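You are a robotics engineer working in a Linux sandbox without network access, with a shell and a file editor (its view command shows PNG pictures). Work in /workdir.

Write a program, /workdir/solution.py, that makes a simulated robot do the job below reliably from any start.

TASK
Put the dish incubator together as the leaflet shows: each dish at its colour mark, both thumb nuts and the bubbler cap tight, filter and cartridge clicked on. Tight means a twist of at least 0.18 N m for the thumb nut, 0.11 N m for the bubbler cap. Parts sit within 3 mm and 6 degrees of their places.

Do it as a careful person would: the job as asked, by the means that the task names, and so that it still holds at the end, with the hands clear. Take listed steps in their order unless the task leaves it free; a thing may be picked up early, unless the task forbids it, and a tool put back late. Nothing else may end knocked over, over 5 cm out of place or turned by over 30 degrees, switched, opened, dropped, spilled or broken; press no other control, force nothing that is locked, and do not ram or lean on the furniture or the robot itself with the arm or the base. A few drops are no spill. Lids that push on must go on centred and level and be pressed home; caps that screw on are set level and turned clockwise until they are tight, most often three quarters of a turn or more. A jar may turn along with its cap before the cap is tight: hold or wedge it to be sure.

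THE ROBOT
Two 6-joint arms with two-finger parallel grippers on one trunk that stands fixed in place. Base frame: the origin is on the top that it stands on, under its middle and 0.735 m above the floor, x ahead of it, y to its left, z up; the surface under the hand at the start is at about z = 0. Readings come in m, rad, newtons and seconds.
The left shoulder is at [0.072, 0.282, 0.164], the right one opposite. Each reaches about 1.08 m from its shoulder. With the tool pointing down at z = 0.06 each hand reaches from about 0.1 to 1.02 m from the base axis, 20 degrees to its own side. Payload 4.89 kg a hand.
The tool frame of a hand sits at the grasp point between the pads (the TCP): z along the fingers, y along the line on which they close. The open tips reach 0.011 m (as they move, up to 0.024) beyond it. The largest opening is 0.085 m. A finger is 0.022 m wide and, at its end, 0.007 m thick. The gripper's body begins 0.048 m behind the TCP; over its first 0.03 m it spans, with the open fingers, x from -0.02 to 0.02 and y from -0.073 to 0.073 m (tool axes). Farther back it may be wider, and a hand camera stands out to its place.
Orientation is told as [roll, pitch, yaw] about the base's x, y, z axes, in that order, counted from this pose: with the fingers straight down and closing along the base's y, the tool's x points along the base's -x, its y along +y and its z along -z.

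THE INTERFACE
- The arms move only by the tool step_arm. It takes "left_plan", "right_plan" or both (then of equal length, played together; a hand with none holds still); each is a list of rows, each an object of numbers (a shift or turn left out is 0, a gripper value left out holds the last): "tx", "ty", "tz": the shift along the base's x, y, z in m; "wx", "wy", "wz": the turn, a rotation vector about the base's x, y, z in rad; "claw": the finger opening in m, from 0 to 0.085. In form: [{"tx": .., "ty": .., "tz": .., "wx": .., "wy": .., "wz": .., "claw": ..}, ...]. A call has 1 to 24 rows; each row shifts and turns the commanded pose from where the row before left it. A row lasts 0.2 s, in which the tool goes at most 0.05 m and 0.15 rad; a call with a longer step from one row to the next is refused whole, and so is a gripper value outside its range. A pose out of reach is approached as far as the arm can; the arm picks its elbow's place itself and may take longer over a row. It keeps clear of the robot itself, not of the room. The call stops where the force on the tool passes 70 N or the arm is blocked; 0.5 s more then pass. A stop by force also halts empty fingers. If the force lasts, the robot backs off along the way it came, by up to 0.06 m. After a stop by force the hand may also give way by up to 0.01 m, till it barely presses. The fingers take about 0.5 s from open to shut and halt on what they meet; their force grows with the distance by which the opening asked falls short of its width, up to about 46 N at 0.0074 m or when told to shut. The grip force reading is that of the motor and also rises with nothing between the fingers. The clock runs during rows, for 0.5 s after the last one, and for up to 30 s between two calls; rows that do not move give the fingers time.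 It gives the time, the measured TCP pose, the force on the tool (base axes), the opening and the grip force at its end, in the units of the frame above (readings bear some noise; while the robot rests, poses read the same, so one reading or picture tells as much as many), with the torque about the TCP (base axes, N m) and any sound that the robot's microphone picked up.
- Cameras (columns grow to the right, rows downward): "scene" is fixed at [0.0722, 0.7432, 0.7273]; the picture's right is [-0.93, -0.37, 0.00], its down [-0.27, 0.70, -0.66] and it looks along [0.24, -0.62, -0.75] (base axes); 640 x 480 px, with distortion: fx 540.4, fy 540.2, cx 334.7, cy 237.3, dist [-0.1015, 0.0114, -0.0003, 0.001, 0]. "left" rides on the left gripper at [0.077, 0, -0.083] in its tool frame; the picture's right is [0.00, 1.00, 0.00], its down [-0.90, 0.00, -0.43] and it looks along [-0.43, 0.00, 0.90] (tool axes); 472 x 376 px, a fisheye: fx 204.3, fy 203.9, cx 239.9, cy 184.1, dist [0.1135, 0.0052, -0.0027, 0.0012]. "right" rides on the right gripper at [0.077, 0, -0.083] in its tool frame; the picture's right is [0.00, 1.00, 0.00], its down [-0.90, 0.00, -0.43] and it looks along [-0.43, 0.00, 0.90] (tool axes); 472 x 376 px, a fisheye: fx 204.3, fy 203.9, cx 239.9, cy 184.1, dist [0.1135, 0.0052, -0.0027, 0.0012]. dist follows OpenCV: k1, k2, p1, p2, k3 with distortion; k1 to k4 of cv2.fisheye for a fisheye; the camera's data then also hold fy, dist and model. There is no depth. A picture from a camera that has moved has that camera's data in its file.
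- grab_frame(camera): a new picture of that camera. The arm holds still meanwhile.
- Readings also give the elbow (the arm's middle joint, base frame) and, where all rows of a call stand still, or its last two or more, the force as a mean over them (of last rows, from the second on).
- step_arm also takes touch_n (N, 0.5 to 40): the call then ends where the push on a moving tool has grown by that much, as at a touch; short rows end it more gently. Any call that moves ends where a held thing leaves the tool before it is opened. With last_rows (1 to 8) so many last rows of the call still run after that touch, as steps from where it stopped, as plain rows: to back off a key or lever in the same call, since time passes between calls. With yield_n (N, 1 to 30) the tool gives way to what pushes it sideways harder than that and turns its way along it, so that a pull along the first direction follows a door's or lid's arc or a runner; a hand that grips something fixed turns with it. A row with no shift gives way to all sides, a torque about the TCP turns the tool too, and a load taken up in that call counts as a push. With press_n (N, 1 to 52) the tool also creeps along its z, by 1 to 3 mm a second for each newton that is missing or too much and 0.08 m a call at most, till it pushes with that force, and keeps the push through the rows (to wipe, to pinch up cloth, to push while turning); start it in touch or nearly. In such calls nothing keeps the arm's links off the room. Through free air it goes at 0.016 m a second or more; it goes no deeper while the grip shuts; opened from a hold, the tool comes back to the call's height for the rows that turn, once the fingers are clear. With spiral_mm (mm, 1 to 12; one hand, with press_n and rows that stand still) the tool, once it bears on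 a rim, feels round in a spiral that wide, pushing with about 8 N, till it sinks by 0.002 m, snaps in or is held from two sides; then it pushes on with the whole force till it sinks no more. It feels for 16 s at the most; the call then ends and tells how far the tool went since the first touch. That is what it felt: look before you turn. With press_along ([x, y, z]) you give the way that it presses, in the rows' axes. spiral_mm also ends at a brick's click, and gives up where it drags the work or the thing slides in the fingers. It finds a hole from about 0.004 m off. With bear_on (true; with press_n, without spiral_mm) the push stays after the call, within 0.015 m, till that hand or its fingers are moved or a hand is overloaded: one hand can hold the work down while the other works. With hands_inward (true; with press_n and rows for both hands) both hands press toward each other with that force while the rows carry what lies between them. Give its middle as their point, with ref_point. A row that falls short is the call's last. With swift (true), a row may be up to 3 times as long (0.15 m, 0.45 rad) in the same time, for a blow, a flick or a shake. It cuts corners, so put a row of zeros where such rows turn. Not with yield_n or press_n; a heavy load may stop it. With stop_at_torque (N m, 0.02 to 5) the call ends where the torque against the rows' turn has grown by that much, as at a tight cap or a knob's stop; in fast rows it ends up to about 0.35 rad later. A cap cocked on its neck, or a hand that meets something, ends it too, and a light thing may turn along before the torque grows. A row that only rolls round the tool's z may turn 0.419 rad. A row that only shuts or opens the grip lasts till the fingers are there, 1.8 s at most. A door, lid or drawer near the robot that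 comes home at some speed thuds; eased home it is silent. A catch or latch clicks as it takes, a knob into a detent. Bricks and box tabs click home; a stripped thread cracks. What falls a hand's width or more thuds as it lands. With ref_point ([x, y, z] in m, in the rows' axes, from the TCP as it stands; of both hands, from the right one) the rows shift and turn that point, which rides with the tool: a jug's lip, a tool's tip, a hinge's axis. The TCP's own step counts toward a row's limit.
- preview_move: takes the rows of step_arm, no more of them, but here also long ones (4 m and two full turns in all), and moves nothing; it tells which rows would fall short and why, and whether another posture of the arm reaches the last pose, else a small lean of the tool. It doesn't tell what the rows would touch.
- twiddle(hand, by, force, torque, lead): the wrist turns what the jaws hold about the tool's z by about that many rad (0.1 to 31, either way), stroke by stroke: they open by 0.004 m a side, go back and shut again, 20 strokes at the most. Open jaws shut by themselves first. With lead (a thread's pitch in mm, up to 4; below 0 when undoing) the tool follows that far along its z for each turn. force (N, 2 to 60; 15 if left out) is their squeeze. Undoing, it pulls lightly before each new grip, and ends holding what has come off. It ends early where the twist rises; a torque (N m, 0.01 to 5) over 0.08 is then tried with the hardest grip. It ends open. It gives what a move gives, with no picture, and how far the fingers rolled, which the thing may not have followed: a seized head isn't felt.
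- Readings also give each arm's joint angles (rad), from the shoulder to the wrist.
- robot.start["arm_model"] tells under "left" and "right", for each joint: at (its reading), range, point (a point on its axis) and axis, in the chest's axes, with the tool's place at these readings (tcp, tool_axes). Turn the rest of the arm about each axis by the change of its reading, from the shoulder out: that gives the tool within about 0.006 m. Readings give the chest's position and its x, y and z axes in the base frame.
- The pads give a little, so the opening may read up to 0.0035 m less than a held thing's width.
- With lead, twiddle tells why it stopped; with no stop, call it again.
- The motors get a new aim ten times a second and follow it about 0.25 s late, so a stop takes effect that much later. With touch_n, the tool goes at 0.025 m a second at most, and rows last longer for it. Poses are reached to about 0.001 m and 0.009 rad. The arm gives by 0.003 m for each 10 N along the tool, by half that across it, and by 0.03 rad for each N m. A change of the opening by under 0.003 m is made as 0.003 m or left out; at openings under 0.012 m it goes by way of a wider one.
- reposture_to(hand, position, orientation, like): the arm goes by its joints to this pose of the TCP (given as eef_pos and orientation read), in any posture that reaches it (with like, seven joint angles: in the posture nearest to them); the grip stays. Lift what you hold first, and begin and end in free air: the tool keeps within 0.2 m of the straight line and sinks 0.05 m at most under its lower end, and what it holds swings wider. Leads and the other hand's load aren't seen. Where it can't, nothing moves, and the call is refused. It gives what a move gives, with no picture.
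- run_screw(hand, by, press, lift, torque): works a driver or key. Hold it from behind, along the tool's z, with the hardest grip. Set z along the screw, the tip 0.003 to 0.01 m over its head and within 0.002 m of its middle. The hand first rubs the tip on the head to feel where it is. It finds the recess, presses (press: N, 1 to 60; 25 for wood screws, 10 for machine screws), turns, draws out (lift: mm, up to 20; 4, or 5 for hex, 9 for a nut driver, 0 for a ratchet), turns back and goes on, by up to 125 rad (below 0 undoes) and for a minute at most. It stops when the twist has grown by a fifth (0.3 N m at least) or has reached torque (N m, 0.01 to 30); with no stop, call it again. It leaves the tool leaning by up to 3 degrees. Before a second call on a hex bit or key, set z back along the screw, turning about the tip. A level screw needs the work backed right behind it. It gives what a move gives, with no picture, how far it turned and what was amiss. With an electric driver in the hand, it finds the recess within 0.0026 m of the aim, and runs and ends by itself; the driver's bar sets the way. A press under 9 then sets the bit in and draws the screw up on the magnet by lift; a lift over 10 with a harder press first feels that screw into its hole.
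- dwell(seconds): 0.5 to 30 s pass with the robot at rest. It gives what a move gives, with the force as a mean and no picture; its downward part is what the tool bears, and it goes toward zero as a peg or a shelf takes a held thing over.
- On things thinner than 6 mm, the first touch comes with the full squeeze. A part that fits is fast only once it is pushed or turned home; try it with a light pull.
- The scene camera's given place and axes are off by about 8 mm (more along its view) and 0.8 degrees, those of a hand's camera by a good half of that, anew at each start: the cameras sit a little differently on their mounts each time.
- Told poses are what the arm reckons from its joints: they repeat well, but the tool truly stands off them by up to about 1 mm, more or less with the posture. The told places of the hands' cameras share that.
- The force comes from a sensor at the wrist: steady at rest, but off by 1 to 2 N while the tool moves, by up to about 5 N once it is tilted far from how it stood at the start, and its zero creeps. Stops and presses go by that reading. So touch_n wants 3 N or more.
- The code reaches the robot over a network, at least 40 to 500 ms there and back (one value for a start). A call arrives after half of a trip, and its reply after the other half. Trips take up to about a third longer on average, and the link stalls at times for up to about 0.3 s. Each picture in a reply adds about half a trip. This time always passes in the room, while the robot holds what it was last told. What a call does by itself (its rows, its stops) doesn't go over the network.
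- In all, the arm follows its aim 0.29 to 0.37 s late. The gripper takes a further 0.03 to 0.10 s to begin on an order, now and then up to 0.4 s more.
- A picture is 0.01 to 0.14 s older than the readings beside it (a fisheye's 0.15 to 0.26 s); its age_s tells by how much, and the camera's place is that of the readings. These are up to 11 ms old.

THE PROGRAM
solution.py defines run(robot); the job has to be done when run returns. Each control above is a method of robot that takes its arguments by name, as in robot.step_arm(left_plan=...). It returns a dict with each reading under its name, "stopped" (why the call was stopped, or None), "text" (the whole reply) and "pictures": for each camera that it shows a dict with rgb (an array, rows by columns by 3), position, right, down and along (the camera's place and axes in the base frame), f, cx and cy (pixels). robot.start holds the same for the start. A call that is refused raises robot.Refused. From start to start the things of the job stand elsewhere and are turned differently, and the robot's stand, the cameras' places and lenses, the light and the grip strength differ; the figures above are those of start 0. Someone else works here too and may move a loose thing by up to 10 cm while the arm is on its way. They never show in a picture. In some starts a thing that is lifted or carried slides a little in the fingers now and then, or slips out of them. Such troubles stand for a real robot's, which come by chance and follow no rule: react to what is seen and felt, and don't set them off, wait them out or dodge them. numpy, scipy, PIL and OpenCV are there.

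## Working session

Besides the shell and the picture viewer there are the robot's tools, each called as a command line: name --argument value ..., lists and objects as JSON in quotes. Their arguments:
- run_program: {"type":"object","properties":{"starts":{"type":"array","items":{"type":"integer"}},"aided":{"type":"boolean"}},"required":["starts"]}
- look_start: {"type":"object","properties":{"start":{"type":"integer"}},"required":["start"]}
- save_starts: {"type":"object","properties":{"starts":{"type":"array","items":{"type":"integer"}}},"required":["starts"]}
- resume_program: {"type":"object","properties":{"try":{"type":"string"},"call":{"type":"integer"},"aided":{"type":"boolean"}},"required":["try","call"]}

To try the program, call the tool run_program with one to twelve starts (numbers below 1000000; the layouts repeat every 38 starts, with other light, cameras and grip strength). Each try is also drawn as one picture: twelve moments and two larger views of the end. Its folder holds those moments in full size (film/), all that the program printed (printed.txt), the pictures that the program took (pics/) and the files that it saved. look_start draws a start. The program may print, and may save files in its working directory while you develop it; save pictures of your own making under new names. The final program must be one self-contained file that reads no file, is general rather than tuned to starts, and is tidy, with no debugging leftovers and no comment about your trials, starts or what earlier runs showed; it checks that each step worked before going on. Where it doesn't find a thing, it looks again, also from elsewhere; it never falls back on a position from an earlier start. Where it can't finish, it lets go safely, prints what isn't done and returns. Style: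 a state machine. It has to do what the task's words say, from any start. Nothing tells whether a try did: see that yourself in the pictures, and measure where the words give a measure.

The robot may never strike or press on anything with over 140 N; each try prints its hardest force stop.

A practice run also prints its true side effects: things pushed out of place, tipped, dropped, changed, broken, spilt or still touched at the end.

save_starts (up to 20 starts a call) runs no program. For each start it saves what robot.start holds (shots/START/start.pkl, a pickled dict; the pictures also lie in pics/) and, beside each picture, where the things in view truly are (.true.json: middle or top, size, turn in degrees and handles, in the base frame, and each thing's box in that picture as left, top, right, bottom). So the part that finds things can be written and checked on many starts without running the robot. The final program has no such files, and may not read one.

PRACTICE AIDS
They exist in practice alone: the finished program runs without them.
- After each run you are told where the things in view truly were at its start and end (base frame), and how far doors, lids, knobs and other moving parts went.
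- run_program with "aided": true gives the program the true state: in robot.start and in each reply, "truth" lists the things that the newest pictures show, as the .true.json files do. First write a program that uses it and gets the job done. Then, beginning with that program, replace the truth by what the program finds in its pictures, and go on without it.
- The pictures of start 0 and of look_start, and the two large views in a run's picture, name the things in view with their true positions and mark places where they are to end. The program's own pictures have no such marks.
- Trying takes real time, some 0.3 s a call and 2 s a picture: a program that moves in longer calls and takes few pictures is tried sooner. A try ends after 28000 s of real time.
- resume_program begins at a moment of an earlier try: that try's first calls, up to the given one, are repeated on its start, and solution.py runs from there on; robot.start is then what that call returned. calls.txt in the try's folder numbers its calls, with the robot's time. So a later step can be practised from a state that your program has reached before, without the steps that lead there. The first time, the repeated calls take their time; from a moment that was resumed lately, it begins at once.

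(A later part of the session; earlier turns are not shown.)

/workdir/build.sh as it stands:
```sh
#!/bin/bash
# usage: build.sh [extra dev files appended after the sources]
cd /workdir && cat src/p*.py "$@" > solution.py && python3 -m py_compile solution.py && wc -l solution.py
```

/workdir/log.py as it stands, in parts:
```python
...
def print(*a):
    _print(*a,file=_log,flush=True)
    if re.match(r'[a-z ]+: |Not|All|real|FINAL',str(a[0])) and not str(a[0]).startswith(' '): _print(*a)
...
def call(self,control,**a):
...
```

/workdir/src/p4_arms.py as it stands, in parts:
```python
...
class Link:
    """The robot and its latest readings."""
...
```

```bash
cd /workdir && cat src/p6_eyes.py; cat log.py; cat rv.py; cat ed.py
```

```text
# ---------------------------------------------------------------- finding things

CAMERA_SIGMA = [4 * MM] * 3 + [0.7 * DEG] * 3 + [0.004, 0.006, 0.006]
SIGHT, NEAR = 0.55, 0.29
LEAST_MERIT = 0.38


def on_the_flat(shift, swing):
    """A fit's sigma for something that stands level at a known height."""
    return [shift, shift, 1e-5, 1e-5, 1e-5, swing]


def loosely(shift, rise, swing):
    """A fit's sigma for something that may be tipped."""
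    return [shift, shift, rise, swing, swing, swing]


class Plan:
    """A picture laid flat on a level plane under the camera."""

    def __init__(self, view, height, cell, half_size):
        steps = np.arange(-half_size, half_size, cell)
        x, y = np.meshgrid(view.eye[0] + steps, view.eye[1] + steps, indexing="ij")
        self.view, self.cell, self.points = view, cell, np.dstack([x, y, np.full(x.shape, height)])
        self.pixels = view.project(self.points)
        self.colours, self.inside = view.colours(self.pixels), view.in_frame(self.pixels)

    def painted(self, paint):
        return self.inside & (likeness(paint, self.colours) > 0.5)

    def blobs(self, mask, least, most):
        """The pixels at the middles of patches whose largest inner circle has a radius in this range."""
        filled = np.zeros(mask.shape, np.uint8)
        outlines, _ = cv2.findContours(mask.astype(np.uint8), cv2.RETR_LIST, cv2.CHAIN_APPROX_NONE)
        for outline in outlines:
            if cv2.contourArea(outline) < (4 * most / self.cell) ** 2:
                cv2.drawContours(filled, [outline], 0, 1, cv2.FILLED)
        depth = cv2.distanceTransform(filled, cv2.DIST_L2, 5) * self.cell
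        count, labels = cv2.connectedComponents((depth > least).astype(np.uint8))
        patches = [np.nonzero(labels == label) for label in range(1, count)]
        return [self.pixels[patch].mean(0) for patch in patches if depth[patch].max() < most]

    def rings(self, radius):
        """The pixels at the middles of bright rings round a darker hole."""
        bright, size = self.colours.min(-1), round(radius / self.cell)
        kernel = cv2.circle(np.zeros((2 * size + 1,) * 2, np.uint8), (size, size), size, 1)
        hole = cv2.blur(bright, (size, size))
        return self.blobs(cv2.erode(bright, kernel) > 1.12 * hole + 0.02, 0, radius)

    def windows(self, paint, radius):
        """The pixels at the middles of round gaps of about this radius in a paint."""
        count, labels = cv2.connectedComponents((~self.painted(paint)).astype(np.uint8))
        shares = np.bincount(labels.ravel()) * self.cell ** 2 / (np.pi * radius ** 2)
        return [self.pixels[labels == label].mean(0) for label in range(1, count) if 0.5 < shares[label] < 2.5]

    def bluish(self, bench):
        """Where the picture is a little bluer than its surroundings and than the board."""
        tint = np.clip(400 * (self.colours[..., 2] - self.colours[..., 0]) + 100, 0, 255).astype(np.uint8)
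        around = cv2.medianBlur(tint, 2 * round(0.06 / self.cell) + 1).astype(int)
        below = self.view.at_height(self.pixels, BOARD_TOP)
        on_board = self.inside & (BOARD.distance(carry(inverse(bench), below)) < 8 * MM)
        if on_board.any():
            around[on_board] = np.maximum(around[on_board], np.percentile(tint[on_board], 75))
        return (cv2.blur(tint, (3, 3)) - around > 10) & self.painted("water")


def attitudes(part, tips):
    """Rotations in which a part may be found, tipped by these angles."""
    for tip in tips:
        yaws = range(0, 360, 20) if tip else range(0, 360 // part.sides, 15) if part.sides else [0]
        yield from (turn(yaw * DEG * Z) @ turn(tip * X) for yaw in yaws)


class Eyes:
    """Keeps the world in step with the pictures."""

    def __init__(self, world):
        self.world = world
        self.marks = {}

    def face(self):
        """The flat features on the incubator's top."""
        return [MAT, *(Solid(colour, (3, 18), -0.02, 0, place) for colour, place in self.marks.items())]

    def landmarks(self):
        """What the incubator is known by, and the least quality of a true fit.

        The cover's walls blur the edges of the mat, so the dishes stand in for it once they are set.
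        """
        world = self.world
        dishes = [item for item in world.items if item.seated and item.part in DISHES.values()]
        if len(dishes) < len(DISHES):
            return [*self.face(), *([RING] if self.marks else [])], 0.3
        lids = [dish.part.shown[0].moved(carry(inverse(world.base), dish.key)) for dish in dishes]
        return [*self.face()[1:], RING, *lids], 0.15

    def screens(self, without=None):
        """The solids that may hide something or be its backdrop."""
        world = self.world
        things = [(item.part.shown, item.pose) for item in world.items if item is not without]
        things += [([*BASE.solids, MAT], world.base), ([HOLDER], world.bench), (LEAFLET.solids, world.leaflet)]
        return [(solid, pose) for solids, pose in things for solid in solids if solid.paint not in CLEAR_PAINTS]

    @staticmethod
    def base_guesses(view):
        """Poses at which a plan of the picture looks like the white housing with its dark mat."""
        plan = Plan(view, BASE_TOP, 6 * MM, 0.75)
        seen = view.sees(plan.points.reshape(-1, 3)).reshape(plan.points.shape[:2])
        shades = np.where(seen, plan.colours.min(-1), 0.5).astype(np.float32)
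        steps = np.arange(-30, 31) * plan.cell
        patch, guesses = np.array(list(itertools.product(steps, steps, [-0.01 * MM]))), []
        for yaw in np.arange(0, 360, 5) * DEG:
            local = patch @ turn(yaw * Z)
            outside = HOUSING.distance(local - MM * Z)
            shade = np.where(MAT.distance(local) <= 0, 0.15, np.where(outside <= 0, 1.0, 0.5))
            shade, mask = (image.reshape(61, 61).astype(np.float32) for image in (shade, outside < 20 * MM))
            match = np.nan_to_num(cv2.matchTemplate(shades, shade, cv2.TM_CCOEFF_NORMED, mask=mask), posinf=0)
            row, column = np.unravel_index(match.argmax(), match.shape)
            guesses.append((match.max(), rigid(plan.points[row + 30, column + 30], turn(yaw * Z))))
        return [pose for score, pose in sorted(guesses, key=lambda guess: -guess[0])[:3] if score > 0.55]

    def find_base(self, views):
        """Search the views for the incubator. Returns its pose, or None."""
        best, (solids, best_quality) = None, self.landmarks()
        for view in views:
            for guess in self.base_guesses(view):
                reach = max(3, 12 * MM * view.focal[0] / length(view.eye - guess[:3, 3]))
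                pose, quality = fit(solids, guess, [view], on_the_flat(10 * MM, 5 * DEG), np.geomspace(reach, 1.5, 5))
                if quality > best_quality:
                    best, best_quality = pose, quality
        return best

    def read_marks(self, views):
        """Learn which colour stands at which mark. Returns whether all four were clear."""
        votes = np.zeros((4, 4))
        for view, (row, place) in itertools.product(views, enumerate(MARK_PLACES)):
            strip = carry(self.world.on_base(place), np.outer(spread(14 * MM, 4 * MM), Y))
            strip = strip[view.sees(strip, self.screens())]
            if len(strip):
                votes[row] += [view.paint_at(colour, strip).sum() for colour in COLOURS]
        order = max(itertools.permutations(range(4)), key=lambda order: votes[range(4), order].sum())
        self.marks = {COLOURS[index]: place for index, place in zip(order, MARK_PLACES)}
        return (votes[range(4), order] > 0.6 * votes.sum(1) + 2).all()

    def calibrate(self, views):
        """Fit one camera's error, with the incubator's pose, to views from several sides."""
        world, camera = self.world, views[0].camera
        for sigma, reaches in [(8 * MM, (12, 9, 6, 4, 3)), (3 * MM, (2.5, 2, 1.5))]:
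            world.base, quality = fit(self.face(), world.base, views, on_the_flat(sigma, 2 * DEG) + CAMERA_SIGMA,
                                      reaches, self.screens())
            if not self.marks and not self.read_marks(views):
                self.marks = {}
        return quality > 0.45 and bool(self.marks) and length(camera.error[:3]) < 25 * MM

    def find_bench(self, views):
        """Place the board, which the incubator stands on at first, and the leaflet behind it."""
        world = self.world
        world.bench = world.base
        pose, quality = fit([BOARD, HOLDER], world.base, views, on_the_flat(10 * MM, 2 * DEG),
                            screens=[(HOUSING, world.base)])
        if quality > 0.3:
            world.bench = pose
        across, ink, count = np.arange(-350, 351, 5) * MM, 0, 1e-6
        sheet = carry(world.bench @ LEAFLET_POSE, list(itertools.product([0], across, np.arange(20, 200, 4) * MM)))
        for view in views:
            seen = view.sees(sheet).reshape(len(across), -1)
            shade = view.colours(view.project(sheet).reshape(len(across), -1, 2)).min(-1)
            busy = (np.abs(np.diff(shade, 2, axis=1)) > 0.04) & seen[:, 2:] & seen[:, :-2]
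            ink, count = ink + busy.sum(1), count + seen.sum(1)
        printed = np.where(count > 10, np.minimum(ink / count, 0.2) - 0.1, 0)
        shifts = np.arange(-120, 121, 5) * MM
        world.leaflet_shift = max(shifts, key=lambda shift: printed[np.abs(across - shift) < 195 * MM].sum())

    def sightings(self, part, low, high):
        """Spots of two plans that may show one of the part's solids, and how it would be tipped."""
        tips = (0, 90 * DEG) if part.can_lie else (0,)
        if part is BOTTLE:
            neck, _, water = part.shown
            yield from ((neck, pixel, tips[:1]) for pixel in high.rings(10 * MM))
            yield from ((water, pixel, tips[1:]) for pixel in low.blobs(low.bluish(self.world.bench), 9 * MM, 35 * MM))
        if part is DISHES["yellow"]:
            yield from ((part.solids[1], pixel, tips) for pixel in low.windows("yellow", 11 * MM))
        for solid in part.shown[:2 if part is CARTRIDGE else 1]:
            least = solid.half.min() if part.can_lie else solid.half[0]
            if solid.paint in VIVID_PAINTS:
                pixels = low.blobs(low.painted(solid.paint), 0.6 * least, 1.3 * solid.half[0] + 10 * MM)
                yield from ((solid, pixel, tips) for pixel in pixels)

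    def explained(self, view, paint, pixel):
        """Whether a spot of this paint belongs to the robot, the leaflet or something known."""
        world = self.world
        low, high = (view.at_height(pixel[None], height) for height in (0.01, 0.085))
        if length(low[0] - view.eye) > SIGHT or view.shows_robot_at(low[0]):
            return True
        alike = (paint, "mat") if paint in VIVID_PAINTS else (*CLEAR_PAINTS, "white")
        things = [(item.part.solids, item.pose) for item in world.items]
        things += [(self.face(), world.base), ([HOLDER], world.bench)]
        screens = [(solid, pose) for solids, pose in things for solid in solids if solid.paint in alike]
        screens += [(SOCKET, world.base)] if paint == "black" else []
        tall = [(thing.solids[0], pose) for thing, pose in world.surroundings()]
        return not (view.sees(low, screens) & view.sees(high, tall))[0]

    def guesses(self, view, part, solid, pixel, tips):
        """Poses at which the part, resting on something, shows this solid at this pixel."""
        tops = self.world.tops()
        for rotation in attitudes(part, tips):
            rise = (rotation @ solid.centre)[2] - (part.skin @ rotation[2]).min()
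            for height, face, pose in tops:
                point = view.at_height(pixel, height + rise)
                if face.distance(carry(inverse(pose), point - (rise + MM) * Z)) <= 6 * MM:
                    yield rigid(point - rotation @ solid.centre, rotation)
                    if face is BOARD:
                        break

    def laid_level(self, part, pose):
        """The nearest pose in which the part stands or lies level on what is under it."""
        axis, key = pose[:3, 2], part.shown[0].centre
        if part.can_lie and tilt(pose) > 45 * DEG:
            rotation = level_across(unit(axis * (1, 1, 0)))
        else:
            rotation = turn(shortest_turn(axis, Z)) @ pose[:3, :3]
        level = rigid(carry(pose, key) - rotation @ key, rotation)
        return shifted(level, (self.world.floor(carry(pose, key)) - carry(level, part.skin)[:, 2].min()) * Z)

    def in_the_holder(self, part, pose):
        """Whether the part would lie where the holder is."""
        depth = -HOLDER.distance(carry(inverse(self.world.bench) @ pose, part.skin)).min()
        return depth > 7 * MM and (part is not CAP or tilt(pose) > 20 * DEG)

    @staticmethod
    def judge(part, pose, views, screens, sigma, reaches=(4, 3, 2, 1.5)):
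        """Fit the part. Returns its pose and a merit that counts both its edges and its paints."""
        pose, quality = fit(part.shown, pose, views, sigma, reaches, screens)
        seen, painted = appearance(part, pose, views[-1], screens)
        return pose, quality / (0.75 if part is BOTTLE else 1) * ramp(painted, 0.2, 0.7) * ramp(seen, 0.3, 0.6)

    def measure(self, part, pose, views, screens):
        """Fit the part at rest on the level, or tipped where near views clearly say so."""
        options = []
        if distance_to(views[-1], part, pose) < NEAR:
            swing = 25 * DEG if part.can_lie else 8 * DEG
            pose, merit = self.judge(part, pose, views, screens, loosely(5 * MM, 3 * MM * len(views), swing))
            shift, swing = part.apart(pose, self.laid_level(part, pose))
            if shift > 4 * MM or swing > 3 * DEG:
                sunk = max(0, -self.world.gaps(carry(pose, part.skin), self.world.obstacles()[:2]).min())
                sight = views[-1].eye - pose[:3, 3]
                options.append((shifted(pose, sunk * sight / sight[2]), merit - 0.1 / len(views)))
        level = self.laid_level(part, pose)
        options.append(self.judge(part, level, views, screens, on_the_flat(5 * MM, 15 * DEG)))
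        return max(options, key=lambda option: option[1])

    def identify(self, part, guesses, views, screens):
        """The best of these guesses, fitted, and its merit. Standing is likelier than lying."""
        screens = [screen for screen in screens if any(view.may_matter(screen, part, guesses[0]) for view in views)]
        rough = [self.judge(part, guess, views, screens, on_the_flat(5 * MM, 8 * DEG), (4,))
                 for guess in guesses if not self.in_the_holder(part, guess)]
        rough = sorted((pair for pair in rough if pair[1] > LEAST_MERIT / 4), key=lambda pair: -pair[1])
        standing, lying = ([pose for pose, _ in rough if (tilt(pose) > 20 * DEG) == flag] for flag in (False, True))
        fine = [self.measure(part, pose, views, screens) for pose in standing[:3] + lying[:3]]
        return max(fine, key=lambda pair: pair[1] - 0.06 * tilt(pair[0]), default=(guesses[0], 0.0))

    def search(self, views, leads=()):
        """Add to the world those missing parts that the views show. leads are items just given up."""
        world, found = self.world, []
        for view in views if world.missing() else ():
            plans = [Plan(view, height, 1.5 * MM, min(0.42, 1.5 * view.eye[2])) for height in (0.025, 0.075)]
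            trials = [(item.part, item.part.heart, view.project(item.key), [item.pose]) for item in leads]
            trials += [(part, solid.paint, pixel, list(self.guesses(view, part, solid, pixel, tips)))
                       for part in dict.fromkeys(world.missing())
                       for solid, pixel, tips in self.sightings(part, *plans)
                       if not self.explained(view, solid.paint, pixel)]
            found += [(*self.identify(part, guesses, [view], self.screens()), part, view, paint, pixel)
                      for part, paint, pixel, guesses in trials]
        for pose, merit, part, view, paint, pixel in sorted(found, key=lambda each: -each[1]):
            if merit > LEAST_MERIT and part in world.missing() and not self.explained(view, paint, pixel):
                world.items.append(Item(part, pose, view))
        return found

    def follow_base(self, view):
        """Fit the incubator anew where the view shows it well; what is on it moves along."""
        world, (solids, least_quality) = self.world, self.landmarks()
        dishes = [dish.shown[0] for dish in DISHES.values() if MAT not in solids]
        screens = [screen for screen in self.screens() if screen[0] not in (HOUSING, MAT, *dishes)]
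        outline = carry(world.base, np.vstack([solid.sharp_edges()[:, :3] + solid.centre for solid in solids]))
        if length(view.eye - world.base[:3, 3]) > NEAR or view.sees(outline, screens).mean() < 0.4:
            return
        pose, quality = fit(solids, world.base, [view], on_the_flat(2 * MM, 0.5 * DEG), (4, 3, 2, 1.5), screens)
        if quality < least_quality:
            pose = self.find_base([view])
        if pose is not None:
            for item in world.items:
                if item.seated:
                    item.pose = pose @ inverse(world.base) @ item.pose
            world.base = pose

    def observe(self, view, held=None):
        """Check the loose items that this view shows from near, and look for those that are missing."""
        world, doubted = self.world, {}
        self.follow_base(view)
        for item in world.items:
            part, screens = item.part, self.screens(item)
            if item.seated or item is held or distance_to(view, part, item.pose) > NEAR:
                continue
            screens = [screen for screen in screens if view.may_matter(screen, part, item.pose)]
            seen, painted = appearance(part, item.pose, view, screens)
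            pose, merit = self.judge(part, item.pose, [view], screens, on_the_flat(5 * MM, 10 * DEG))
            unsure = merit < LEAST_MERIT or item.distance > NEAR or length((pose - item.pose)[:3, 3]) > 3 * MM
            if (seen > 0.85 and unsure) or (seen > 0.6 and merit < LEAST_MERIT / 3):
                doubted[item] = painted > 0.4 and merit > LEAST_MERIT / 2
        world.items = [item for item in world.items if item not in doubted]
        self.search([view], doubted)
        for item, likely in doubted.items():
            pixel = view.project(item.key)
            if likely and item.part in world.missing() and not self.explained(view, item.part.heart, pixel):
                world.items.append(item)

    def refine(self, item, view):
        """Fit an item to a new view together with the one that it was found in. Returns the merit."""
        part, views = item.part, [view] if item.view is view or item.distance > NEAR else [item.view, view]
        tips = np.array([0, 45, 90] if part.can_lie else [0]) * DEG
        guesses = [rigid(item.key - rotation @ part.shown[0].centre, rotation) for rotation in attitudes(part, tips)]
        pose, merit = self.identify(part, [item.pose, *guesses], views, self.screens(item))
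        if merit > LEAST_MERIT:
            item.pose = pose
        return merit

    def look(self, arm, held=None):
        """Take a picture and bring the world up to date with it."""
        view = arm.picture(self.world.other(arm))
        self.observe(view, held)
        return view

    def settle(self, item, view, sigma):
        """Fit a seated item anew, where the view shows it. Returns whether it does."""
        pose, merit = self.judge(item.part, item.pose, [view], self.screens(item), sigma)
        if merit > LEAST_MERIT / 2:
            item.pose = pose
        return merit


# ======== dev logging only
import pickle, time, re
np.set_printoptions(precision=1, suppress=True, linewidth=200)
NAMES={'dish plate':PLATE,'chamber cover':COVER,'thumb nut':NUT,'humidifier bottle':BOTTLE,'bubbler cap':CAP,'gas filter':FILTER,'carbon cartridge':CARTRIDGE,**{c+' culture dish':DISHES[c] for c in COLOURS}}
_print=print; _log=open('log.txt','w')
def print(*a):
    _print(*a,file=_log,flush=True)
    if re.match(r'[a-z ]+: |Not|All|real|FINAL',str(a[0])) and not str(a[0]).startswith(' '): _print(*a)
class D: n=0; truth=None; job=None; calls=0; state=''
def vs_truth(part,pose):
    best=None
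    for t in D.truth or []:
        if NAMES.get(t['name']) is part:
            d=carry(pose,Z*t['size'][2]/2)-np.array(t['centre'])
            if best is None or length(d)<length(best[0]): best=(d,t)
    if best is None: return '-'
    d,t=best
    yaw=wrap(heading(pose)-t['yaw']*DEG,np.pi/2)/DEG if part.sides and t['tilt']<45 else 0
    return 'err%s tilt %d/%d yaw %.0f'%(d/MM,round(tilt(pose)/DEG),t['tilt'],yaw)
def base_vs_truth(w):
    for t in D.truth or []:
        if 'base' in t['name']: return 'base%s'%((carry(w.base,(0,-.002,0))-t['centre'])[:2]/MM)
    return ''
_call=Link.call
def call(self,control,**a):
    r=_call(self,control,**a); D.calls+=1
    if control=='grab_frame':
        D.truth=r.get('truth')
    elif control!='preview_move':
        extra=[re.sub('; the commanded pose.*','',l)[:150] for l in r['text'].split('\n') if not l.startswith(('left','right','chest','t:','truth','hardest','stops so','strokes','head pan'))]
        extra=[l for l in extra if 'changed by as much' not in l]
        if extra: print('     .',control,extra,'z %.1f'%(D.job.arm.pose[2,3]/MM))
    return r
Link.call=call
_pic=Arm.picture
def picture(self,other):
    v=_pic(self,other); j=D.job; w=j.world; v.n=D.n
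    pic=dict(v.picture); pic['rgb']=cv2.imencode('.png',pic['rgb'])[1]
    parts=[*dict.fromkeys(KIT)]
    pickle.dump(dict(pic=pic,truth=D.truth,tool=v.tool,opening=self.opening,side=self.side,label=D.state,body=v.body,error=self.camera.error,white=self.camera.white,
        base=w.base,bench=w.bench,shift=w.leaflet_shift,marks=j.eyes.marks,items=[(i.part.name,i.pose,i.seated,i.distance,getattr(i.view,'n',None)) for i in w.items],
        part=j.step and j.step.part.name,hold=j.grasp and j.grasp.hold),open('v%03d.pkl'%D.n,'wb')); D.n+=1
    return v
Arm.picture=picture
def logged(name):
    f=getattr(Job,name)
    def g(self):
        D.job=self; D.state=name; t=time.process_time(); n=D.n
        try: return f(self)
        finally:
            s,gr,x=self.step,self.grasp,''
            if name=='survey': x='missing %s %s cam %s'%([p.name for p in self.world.missing()],self.eyes.marks,[(a.camera.error[:3]/MM) for a in self.arms])
            if name=='plan' and gr: x='%s lean %.0f/%.0f gap %.1f/%.1f aside %s'%(gr.arm.side,*(length(yaw_and_lean(p.tool)[1])/DEG for p in (gr.pick,gr.place)),gr.pick.gap/MM,gr.place.gap/MM,self.aside)
            if name=='approach': x=vs_truth(s.part,gr.item.pose)
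            if name=='grip': x='w %.1f'%(gr.arm.opening/MM)
            if name=='deliver': x='hold %s %s'%(vs_truth(s.part,gr.arm.pose@gr.hold),base_vs_truth(self.world))
            if name!='choose': print('%-8s %-11s c%d v%d t%.0f cpu%.1f'%(name,s and s.part.name,D.calls,n,self.link.reading['t'],time.process_time()-t),x)
    setattr(Job,name,g)
for _n in 'survey choose seek inspect plan approach grip deliver seat put_aside check screw click recover finish'.split(): logged(_n)
_st=Eyes.settle
def settle(self,item,view,sigma):
    p=item.pose; m=_st(self,item,view,sigma)
    print('     settle %s m %.2f d%s a%.1f'%(item.part.name,m,(item.pose-p)[:3,3]/MM,item.part.apart(item.pose,p)[1]/DEG),vs_truth(item.part,item.pose),base_vs_truth(self.world)); return m
Eyes.settle=settle
_feel=Arm.feel
def feel(self,goal,force=4,step=1.2*MM):
    r=_feel(self,goal,force,step)
    if D.state=='seat' and force==4: print('     feel',r,(self.pose-D.job.grasp.place.tool)[:3,3]/MM,'F',self.read('contact_force'))
    return r
Arm.feel=feel
_run=run
def run(robot):
    t=time.time(); _run(robot); verdict(); print('real %.0f s, calls %d, pictures %d'%(time.time()-t,D.calls,D.n))
def verdict():
    j=D.job; T=[]
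    if D.truth is None: return
    for side in ('left','right','scene'): T+=j.link.call('grab_frame',camera=side)['truth']
    b=[t for t in T if t['name']=='incubator base']
    if not b: return
    R=turn(Z*(b[0]['yaw']+90)*DEG); R=turn(Z*heading(j.world.base)); p=np.array(b[0]['centre'])+R@(0,.002,0); p[2]=.048; j.world.base=rigid(p,R); out=[]
    for s in j.steps:
        D.truth=T; r=vs_truth(s.part,s.nominal(j.world)); print('     final',s.part.name,r)
        v=[float(x) for x in re.findall(r'-?[0-9.]+',r)] if r!='-' else [99]*6
        if length(np.array(v[:3]))>2.2 or v[4]>2 or abs(v[5])>3: out.append((s.part.name,r))
    print('FINAL off:',out)
from dev import *
exec(open('/workdir/truthworld.py').read())
np.set_printoptions(precision=1,suppress=True,linewidth=200)
BYNAME={p.name:p for p in KIT}
def rd(r): return glob.glob('/workdir/runs/%s*'%r)[0] if not r.startswith('/') else r
def getview(r,n):
    x=pickle.load(open(rd(r)+'/v%03d.pkl'%n,'rb')); pic=dict(x['pic']); pic['rgb']=cv2.imdecode(pic['rgb'],1)
    c=Camera(); c.error=x['error']; c.white=x['white']; v=View(pic,c,x['tool'],x['opening'],x['body']); v.x=x; v.n=n; v.truth=x['truth']; v.label=x['label']
    return v
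def state(r,n):
    """view n and the world as it was just before it"""
    v=getview(r,n); x=v.x; L=fake(0); w=World([Arm(L,'left'),Arm(L,'right')]); w.base,w.bench,w.leaflet_shift=x['base'],x['bench'],x['shift']
    for a in w.arms: L.reading[a.side+'_eef_pos']=a.rest[:3,3]
    e=Eyes(w); e.marks=x['marks']
    for name,pose,seated,dist,vn in x['items']:
        it=Item(BYNAME[name],pose); it.seated=seated; it.distance=dist
        if vn is not None and dist<NEAR: it.view=getview(r,vn)
        w.items.append(it)
    return v,w,e
def full(v): return np.clip(225*np.maximum(v.image[:,:,::-1],0)**0.8,0,255).astype(np.uint8)[::-1,::-1].copy()
def show(r,ns,cols=3,items=True,out='/workdir/view/a.png'):
    ims=[]
    for n in ns:
        v=getview(r,n); im=cv2.resize(full(v)[::-1,::-1].copy(),None,fx=1.3,fy=1.3,interpolation=cv2.INTER_CUBIC)
        try: its=getview(r,n+1).x['items']
        except Exception: its=v.x['items']
        for name,pose,seated,dist,vn in its if items else []:
            eye=carry(inverse(pose),v.eye)
            for s in BYNAME[name].shown:
                for p in v.project(carry(pose,s.edges(eye)[::2,:3])):
                    if np.abs(p).max()<2000: cv2.circle(im,tuple(int(c) for c in (p+.5)*1.3),0,(255,0,255),-1)
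        im=im[::-1,::-1].copy(); cv2.putText(im,'%d %s %s'%(n,v.label,v.x['part']),(5,20),0,.6,(0,0,255),2); ims.append(im)
    while len(ims)%cols: ims.append(ims[0]*0)
    cv2.imwrite(out,np.vstack([np.hstack(ims[i:i+cols]) for i in range(0,len(ims),cols)]))
def vs(part,pose,T):
    best=None
    for t in T or []:
        if NAMES.get(t['name']) is part:
            d=carry(pose,Z*t['size'][2]/2)-np.array(t['centre'])
            if best is None or length(d)<length(best[0]): best=(d,t)
    if best is None: return '-'
    return 'err%s tilt %d/%d'%(best[0]/MM,round(tilt(pose)/DEG),best[1]['tilt'])
if __name__=='__main__':
    import sys; show(sys.argv[1],[int(a) for a in sys.argv[2:]],cols=min(3,len(sys.argv)-2),items=not os.environ.get('RAW'))
def sub(f,a,b,n=1):
    f='/workdir/'+f if '/' in f or f.endswith('.py') else __import__('glob').glob('/workdir/src/%s*'%f)[0]
    s=open(f).read(); assert s.count(a)>=1,(f,a); open(f,'w').write(s.replace(a,b,n))
def between(f,a,b,new):
    f=__import__('glob').glob('/workdir/src/%s*'%f)[0] if not f.endswith('.py') else '/workdir/'+f
    s=open(f).read(); i=s.index(a); j=s.index(b,i) if b else len(s); open(f,'w').write(s[:i]+new+s[j:])
```

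```bash
cd /workdir && ls runs | tail -12; ls runs/022_start3 | head -20; grep -n -A14 "thumb nut" runs/022_start3/log.txt | head -90
```

```text
018_start47
018_start48
018_start50
018_start51
019_start0
020_start0
021_start0
021_start3
022_start0
022_start3
022_start4
022_start6
calls.txt
film
film.png
log.txt
pics
printed.txt
solution.py
v000.pkl
v001.pkl
v002.pkl
v003.pkl
v004.pkl
v005.pkl
v006.pkl
v007.pkl
v008.pkl
v009.pkl
v010.pkl
v011.pkl
v012.pkl
65:plan     thumb nut   c147 v33 t254 cpu0.5 left lean 0/0 gap 6.1/10.0 aside 0
66:approach thumb nut   c150 v33 t259 cpu0.6 err[-0.6 -0.8 -0. ] tilt 0/0 yaw 0
67:grip     thumb nut   c153 v34 t266 cpu0.0 w 25.6
68:deliver  thumb nut   c155 v34 t270 cpu0.2 hold err[ 0.3 -0.3 -0.2] tilt 0/1 yaw 0 base[0.1 0.1]
69-     feel True [ 0.3  0.2 -0.4] F [-0.7  0.4  0.6]
70:seat     thumb nut   c160 v35 t279 cpu0.0 
71:     settle thumb nut m 0.85 d[-0.4  0.2 -0. ] a0.0 err[ 0.2 -1.   0. ] tilt 0/0 yaw 0 base[ 0.5 -0.2]
72:check    thumb nut   c162 v35 t281 cpu0.3 
73-     . twiddle ['fingers rolled: 9.425'] z 120.1
74-     . twiddle ['fingers rolled: 9.425'] z 118.9
75-     . twiddle ['fingers rolled: 9.425'] z 115.2
76:screw    thumb nut   c175 v36 t402 cpu0.1 
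77:thumb nut: the left hand did not get where it was sent: out of reach
78:recover  thumb nut   c176 v36 t403 cpu0.0 
79:check    thumb nut   c176 v36 t403 cpu0.6 
80:thumb nut: there is no free way for the left hand
81:recover  thumb nut   c177 v36 t405 cpu0.0 
82:check    thumb nut   c177 v36 t405 cpu0.6 
83:thumb nut: there is no free way for the left hand
84:recover  thumb nut   c177 v36 t405 cpu0.0 
85:check    thumb nut   c177 v36 t405 cpu0.6 
86:thumb nut: there is no free way for the left hand
87:recover  thumb nut   c177 v36 t405 cpu0.0 
88:check    thumb nut   c177 v36 t405 cpu0.6 
89:thumb nut: there is no free way for the left hand
90:recover  thumb nut   c177 v36 t405 cpu0.0 
91:check    thumb nut   c177 v36 t405 cpu0.6 
92:thumb nut: there is no free way for the left hand
93:recover  thumb nut   c177 v36 t405 cpu0.0 
94:check    thumb nut   c177 v36 t405 cpu0.6 
95:thumb nut: there is no free way for the left hand
96:recover  thumb nut   c177 v36 t405 cpu0.0 
97:check    thumb nut   c177 v36 t405 cpu0.6 
98:thumb nut: there is no free way for the left hand
99:recover  thumb nut   c177 v36 t405 cpu0.0 
100:check    thumb nut   c177 v36 t405 cpu0.6 
101:thumb nut: there is no free way for the left hand
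102:recover  thumb nut   c177 v36 t405 cpu0.0 
103:check    thumb nut   c177 v36 t405 cpu0.6 
104:thumb nut: there is no free way for the left hand
105:recover  thumb nut   c177 v36 t405 cpu0.0 
106:check    thumb nut   c177 v36 t405 cpu0.6 
107:thumb nut: there is no free way for the left hand
108:recover  thumb nut   c177 v36 t405 cpu0.0 
109:check    thumb nut   c177 v36 t405 cpu0.6 
110:thumb nut: there is no free way for the left hand
111:Not done: thumb nut, thumb nut, bottle, bubbler cap, gas filter, cartridge
112:finish   thumb nut   c180 v36 t421 cpu0.5 
113-real 916 s, calls 183, pictures 36
```

```bash
cd /workdir && grep -n -B3 -A8 twiddle runs/022_start3/calls.txt | cut -c1-260 | head -70
```

```text
163-163 282.1 s step_arm
164-164 285.1 s step_arm
165-165 286.2 s step_arm
166:166 316.8 s twiddle
167-167 318.3 s step_arm
168-168 319.2 s step_arm
169-169 320.1 s step_arm
170:170 367.1 s twiddle
171-171 368.6 s step_arm
172:172 398.6 s twiddle
173-173 400.1 s step_arm
174-174 401.0 s step_arm
175-175 401.9 s step_arm
176-176 403.4 s step_arm
177-177 405.4 s step_arm
178-178 417.1 s step_arm
179-179 420.2 s step_arm
180-180 421.3 s step_arm
```

```bash
cd /workdir && cat > probe1.py <<'EOF'

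def run(robot):
    np.set_printoptions(precision=4, suppress=True, linewidth=200)
    link=Link.__new__(Link); link.robot=robot; link.reading=dict(robot.start); link.sounds=''
    print(robot.start['text'][:1500])
    for i in range(2):
        r=link.call('step_arm',left_plan=[{},{}]); print([ (k,r[k]) for k in r if k.startswith('left')])
    r=link.call('step_arm',left_plan=[{'tz':.002},{}]); print([ (k,r[k]) for k in r if k.startswith('left')]); print(r['text'][-600:])
    link.call('grab_frame',camera='left'); link.call('grab_frame',camera='scene')
EOF
./build.sh probe1.py
```

```text
1778 solution.py
```

resume_program --try "022_start3" --call 172

```text
start 3: the program ran to its end; ended at 402 s after 5 calls; force stops 0; side effects: none; picture: runs/023_start3/film.png
truly, at the start (base frame, m): dish plate middle [0.204, 0.154, 0.015], turned -75.0 degrees; dish plate middle [0.181, 0.285, 0.015], turned -94.0 degrees; blue culture dish middle [0.259, -0.317, 0.015], turned 69.0 degrees; red culture dish middle [0.373, -0.216, 0.015], turned 127.0 degrees; green culture dish middle [0.335, -0.288, 0.015], turned -78.0 degrees; yellow culture dish middle [0.287, -0.237, 0.015], turned 122.0 degrees; chamber cover middle [0.336, 0.229, 0.037], turned -78.0 degrees; humidifier bottle middle [0.362, 0.061, 0.042], turned -132.0 degrees; thumb nut middle [0.276, -0.402, 0.015], turned -72.0 degrees; thumb nut middle [0.372, -0.371, 0.015], turned 159.0 degrees; bubbler cap middle [0.503, -0.338, 0.025], turned 113.0 degrees; gas filter middle [0.414, -0.305, 0.024], turned 93.0 degrees; carbon cartridge middle [0.477, -0.229, 0.021], turned -79.0 degrees; incubator leaflet middle [0.584, 0.027, 0.133], turned -78.0 degrees; incubator kit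 board middle [0.32, -0.03, 0.023], turned -78.0 degrees; incubator base middle [0.25, -0.046, 0.055], turned -78.0 degrees
truly, at the end (base frame, m): dish plate middle [0.23, 0.046, 0.055], turned -78.0 degrees; dish plate middle [0.248, -0.037, 0.055], turned 102.0 degrees; blue culture dish middle [0.255, 0.051, 0.064], turned 102.0 degrees; red culture dish middle [0.274, -0.033, 0.064], turned 122.0 degrees; green culture dish middle [0.205, 0.04, 0.064], turned -149.0 degrees; yellow culture dish middle [0.222, -0.044, 0.064], turned 165.0 degrees; chamber cover middle [0.238, 0.006, 0.077], turned -78.0 degrees; humidifier bottle middle [0.362, 0.061, 0.042], turned -132.0 degrees; thumb nut middle [0.276, -0.402, 0.015], turned -72.0 degrees; thumb nut middle [0.282, 0.015, 0.094], turned -1.0 degrees; bubbler cap middle [0.49, -0.344, 0.024], turned -156.0 degrees; gas filter middle [0.414, -0.305, 0.024], turned 93.0 degrees; carbon cartridge middle [0.474, -0.229, 0.021], turned -164.0 degrees; incubator base middle [0.25, -0.046, 0.055], turned -78.0 degrees; incubator kit board middle [0.32, -0.03, 0.023], turned -78.0 degrees; incubator leaflet middle [0.584, 0.027, 0.133], turned -78.0 degrees
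 0.063, 0.0, 2.138, 2.196, 1.571, -2.684]
left_elbow: [0.0739, 0.396, 0.5881]
right_eef_pos: [0.3301, -0.2197, 0.6194]
right_orientation: [0.005, -0.003, 0.003]
right_contact_force: [-0.4, 0.0, 0.8]
right_mean force: [-0.44, -0.26, 0.76]
right_ft_torque: [0.01, -0.07, -0.03]
right_grip_width: 0.0851
right_gripper_force: 0.0
right_joint angles: [0.225, -0.164, 0.0, 0.946, 0.787, 1.567, 0.222]
right_elbow: [-0.009, -0.429, 0.583]
chest position: [0.0001, 0.0001, 0.164]
chest axes: [[1.0, 0.0, 0.0], [0.0, 1.0, 0.0], [0.0, 0.0, 1.0]]
fingers rolled: 9.425
strokes: 4
[('left_eef_pos', [0.2821, 0.0145, 0.1151]), ('left_orientation', [-0.002, -0.003, 2.822]), ('left_contact_force', [-0.1, 0.4, 0.4]), ('left_mean force', [-0.11, 0.35, 0.29]), ('left_ft_torque', [-0.08, 0.0, 0.0]), ('left_grip_width', 0.0383), ('left_gripper_force', 0.1), ('left_joint angles', [0.777, 0.063, 0.0, 2.138, 2.197, 1.571, -2.684]), ('left_elbow', [0.0739, 0.396, 0.5881]), ("left joints allow a turn about the tool's z of", [0.349, -5.585])]
[('left_eef_pos', [0.2821, 0.0145, 0.1151]), ('left_orientation', [-0.002, -0.003, 2.822]), ('left_contact_force', [-0.4, 0.2, 0.2]), ('left_mean force', [-0.14, 0.33, 0.28]), ('left_ft_torque', [-0.05, -0.05, 0.01]), ('left_grip_width', 0.0383), ('left_gripper_force', 0.1), ('left_joint angles', [0.777, 0.063, 0.0, 2.138, 2.196, 1.571, -2.684]), ('left_elbow', [0.0739, 0.396, 0.5881]), ("left joints allow a turn about the tool's z of", [0.349, -5.585])]
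[('left_eef_pos', [0.282, 0.0144, 0.1171]), ('left_orientation', [-0.002, -0.002, 2.822]), ('left_contact_force', [-0.1, 0.2, 0.1]), ('left_ft_torque', [-0.04, 0.01, -0.01]), ('left_grip_width', 0.0383), ('left_gripper_force', 0.1), ('left_joint angles', [0.777, 0.059, 0.0, 2.135, 2.19, 1.571, -2.684]), ('left_elbow', [0.0729, 0.397, 0.5881]), ("left joints allow a turn about the tool's z of", [0.349, -5.585])]
ipper_force: 0.1
left_joint angles: [0.777, 0.059, 0.0, 2.135, 2.19, 1.571, -2.684]
left_elbow: [0.0729, 0.397, 0.5881]
right_eef_pos: [0.3301, -0.2197, 0.6194]
right_orientation: [0.005, -0.003, 0.003]
right_contact_force: [-0.5, 0.0, 0.7]
right_ft_torque: [0.0, -0.1, -0.03]
right_grip_width: 0.0851
right_gripper_force: 0.1
right_joint angles: [0.225, -0.164, 0.0, 0.946, 0.787, 1.567, 0.222]
right_elbow: [-0.009, -0.429, 0.583]
left joints allow a turn about the tool's z of: [0.349, -5.585]
chest position: [0.0001, 0.0001, 0.164]
chest axes: [[1.0, 0.0, 0.0], [0.0, 1.0, 0.0], [0.0, 0.0, 1.0]]
```

```bash
cd /workdir && for r in 020_start0 021_start0 021_start3 022_start0 022_start3 022_start4 022_start6; do echo == $r; grep -E "^deliver|feel|spiral|step_arm|^[a-z ]+:" runs/$r/log.txt | awk '{printf "%s", ($1=="deliver"? "\n":" |"); $0=$0; gsub(/ +/," "); gsub(/c[0-9]+ v[0-9]+ t[0-9]+ cpu[0-9.]+/,""); printf "%s", substr($0,1,130)}' | grep -E "dish" | grep -v plate | cut -c1-330; done
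```

```text
== 020_start0
deliver blue dish  hold err[ 0.6 2.1 -1.6] tilt 3/0 yaw 0 base[ 0. -0.5] | feel True [0.1 0.8 0.2] F [ 0.4 -0.7 0. ]
deliver red dish  hold err[ 0.8 1.5 -0.3] tilt 1/0 yaw 0 base[-0.3 -1. ] | feel True [-0.2 0.4 2.5] F [ 0.1 0. -0.4] | . step_arm ['the right tool went since the first touch: [0.002, 0.003, -0.003]', 'stopped in row 3 (right hand): it sank and bear
deliver green dish  hold err[-0.8 -0.3 -0. ] tilt 0/1 yaw 0 base[ 0.7 -0.2] | feel True [ 0.2 -0.3 0.3] F [-0.2 0.5 0.8]
deliver yellow dish  hold err[0.5 0. 0.7] tilt 0/0 yaw 0 base[ 0.4 -0.1] | feel True [-0.3 -0. 0.2] F [-0.2 -0.1 0.5] |yellow dish: it does not sit right |yellow dish: it is no longer where it was seen |yellow dish: it was not found |yellow dish: it was not found |yellow dish: it was not found
== 021_start0
deliver blue dish  hold err[-0.4 -0.6 -0.1] tilt 0/1 yaw 0 base[ 0.3 -0.7] | feel True [-0.5 0.4 -0.7] F [-0.5 0.4 0.5]
deliver red dish  hold err[ 0. -0.4 0.4] tilt 0/0 yaw 0 base[-0.3 -0.7] | feel True [0.7 0.1 0.9] F [0.4 0.2 1.1]
deliver green dish  hold err[-0.7 -0.4 0.9] tilt 0/0 yaw 0 base[ 0.6 -0.3] | feel True [ 0.4 -0.3 0.9] F [0.2 0. 0.9]
deliver yellow dish  hold err[0.2 0.2 0.9] tilt 0/0 yaw 0 base[ 0.2 -0.4] | feel True [-0.3 0.3 0.9] F [0.3 0. 0.7]
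== 021_start3
deliver blue dish  hold err[-0.3 0.3 1.7] tilt 0/0 yaw 0 base[-0.3 -0.8] | feel True [-0.6 -0.4 1.1] F [-0.1 0.2 0.8]
deliver red dish  hold err[ 0.5 -0.8 -0. ] tilt 0/0 yaw 0 base[-0.3 -0.2] | feel True [ 0.1 0. -0.2] F [-0.4 0.2 1. ]
deliver green dish  hold err[-0.7 -0.3 1. ] tilt 1/0 yaw 0 base[-0.1 0. ] | feel True [-0.2 0. 1. ] F [-0.2 0.1 0.6]
deliver yellow dish  hold err[ 0.8 -0.7 -0.2] tilt 0/0 yaw 0 base[ 0.3 -0.1] | feel True [ 0.3 -0.4 -0.6] F [0. 0.5 1. ]
== 022_start0
deliver blue dish  hold err[-0. 0.9 -0.1] tilt 0/0 yaw 0 base[ 0.1 -0.7] | feel True [ 0. -0.5 -0. ] F [ 0.5 -0.2 1. ]
deliver red dish  hold err[-0.2 -0.2 0.9] tilt 0/0 yaw 0 base[-0.5 -0.5] | feel True [0.5 0.3 0.4] F [0.5 0.2 1.3]
deliver green dish  hold err[ 0.1 -0.7 0.7] tilt 0/0 yaw 0 base[ 0.2 -0.4] | feel True [ 0.1 -0.1 0.3] F [ 0.7 -1.1 0.4]
deliver yellow dish  hold err[ 0.6 -0.6 0.6] tilt 0/0 yaw 0 base[ 0.2 -0.7] | feel True [-0. 0.2 -0. ] F [ 0.5 -0.5 1.6]
== 022_start3
deliver blue dish  hold err[-0.1 -0.5 0.6] tilt 0/0 yaw 0 base[-0.3 -0.1] | feel True [-0.6 -0.2 0.1] F [ 0.2 -0.2 0.7]
deliver red dish  hold err[-0. -0.3 -0.1] tilt 0/1 yaw 0 base[-0.1 -0.3] | feel True [-0.5 0.2 0.1] F [-0.2 -0.3 0.9]
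deliver green dish  hold err[-0.2 0.4 0.3] tilt 0/0 yaw 0 base[-0.3 0.1] | feel True [ 0.4 -0.2 0.1] F [-0.2 -0.2 0.9]
deliver yellow dish  hold err[ 0.3 -0.6 0.7] tilt 0/0 yaw 0 base[ 0. -0.4] | feel True [ 0.1 -0.2 0.9] F [0. 0.5 0.9]
== 022_start4
deliver blue dish  hold err[ 0.3 -0.5 0.7] tilt 0/0 yaw 0 base[1. 0.4] | feel True [ 0.3 -0.1 0.2] F [0.3 0.7 0.5]
deliver red dish  hold err[-0.2 0.2 0.8] tilt 0/1 yaw 0 base[ 0.3 -0.2] | feel True [ 0.2 -0.4 0.2] F [0.1 0. 0.8]
deliver green dish  hold err[-0.5 -0.1 -0.1] tilt 0/0 yaw 0 base[0.4 0.6] | feel True [ 0.5 -0.2 -0.5] F [0.3 0.4 1. ]
deliver yellow dish  hold err[-0.7 0.3 0.3] tilt 0/1 yaw 0 base[0. 0.8] | feel True [ 0.1 -0. -0.6] F [0.4 0.4 0.9]
== 022_start6
deliver blue dish  hold err[ 1.5 -0.5 1.1] tilt 0/1 yaw 0 base[ 1.1 -0.2] | . step_arm ['head pan, tilt: [-0.028, 1.103]'] z 110.3 | . step_arm ['head pan, tilt: [-0.028, 1.103]'] z 97.1 | . step_arm ['head pan, tilt: [-0.028, 1.103]'] z 87.1 | feel True [-0.2 -0.1 0.6] F [-0.3 -0.6 0.3] | . step_arm ['head pan, tilt: [-0.028, 1
deliver red dish  hold err[ 0.3 -0.4 -0.4] tilt 0/1 yaw 0 base[ 0.8 -0.4] | . step_arm ['head pan, tilt: [-0.028, 1.103]'] z 110.0 | . step_arm ['head pan, tilt: [-0.028, 1.103]'] z 96.4 | . step_arm ['head pan, tilt: [-0.028, 1.103]'] z 86.1 | feel True [ 0. -0.5 -0.4] F [ 0.1 -0.5 -0.1] | . step_arm ['head pan, tilt: [-0.028, 
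deliver green dish  hold err[ 0.9 0.7 -0.3] tilt 0/0 yaw 0 base[ 1. -0.1] | . step_arm ['head pan, tilt: [-0.028, 1.103]'] z 110.2 | . step_arm ['head pan, tilt: [-0.028, 1.103]'] z 96.7 | . step_arm ['head pan, tilt: [-0.028, 1.103]'] z 89.1 | feel True [-0.2 0.1 2.6] F [ 0. -0.3 -0.6] | . step_arm ['the left tool went since th
deliver green dish  hold err[-0.1 -0.1 0.5] tilt 0/3 yaw 0 base[ 1. -0.5] | . step_arm ['head pan, tilt: [-0.028, 1.103]'] z 110.6 | . step_arm ['head pan, tilt: [-0.028, 1.103]'] z 96.9 | . step_arm ['head pan, tilt: [-0.028, 1.103]'] z 87.6 | feel True [-0.5 -0.4 1.1] F [-0.5 -0.5 0.5] | . step_arm ['head pan, tilt: [-0.028, 1
deliver yellow dish  hold err[-0.1 0.2 -0.2] tilt 0/0 yaw 0 base[ 0.8 -0.4] | . step_arm ['head pan, tilt: [-0.028, 1.103]'] z 110.5 | . step_arm ['head pan, tilt: [-0.028, 1.103]'] z 96.7 | . step_arm ['head pan, tilt: [-0.028, 1.103]'] z 86.0 | feel True [ 0. 0.2 -0.5] F [ 0.4 -1.1 0.6] | . step_arm ['head pan, tilt: [-0.028, 
```

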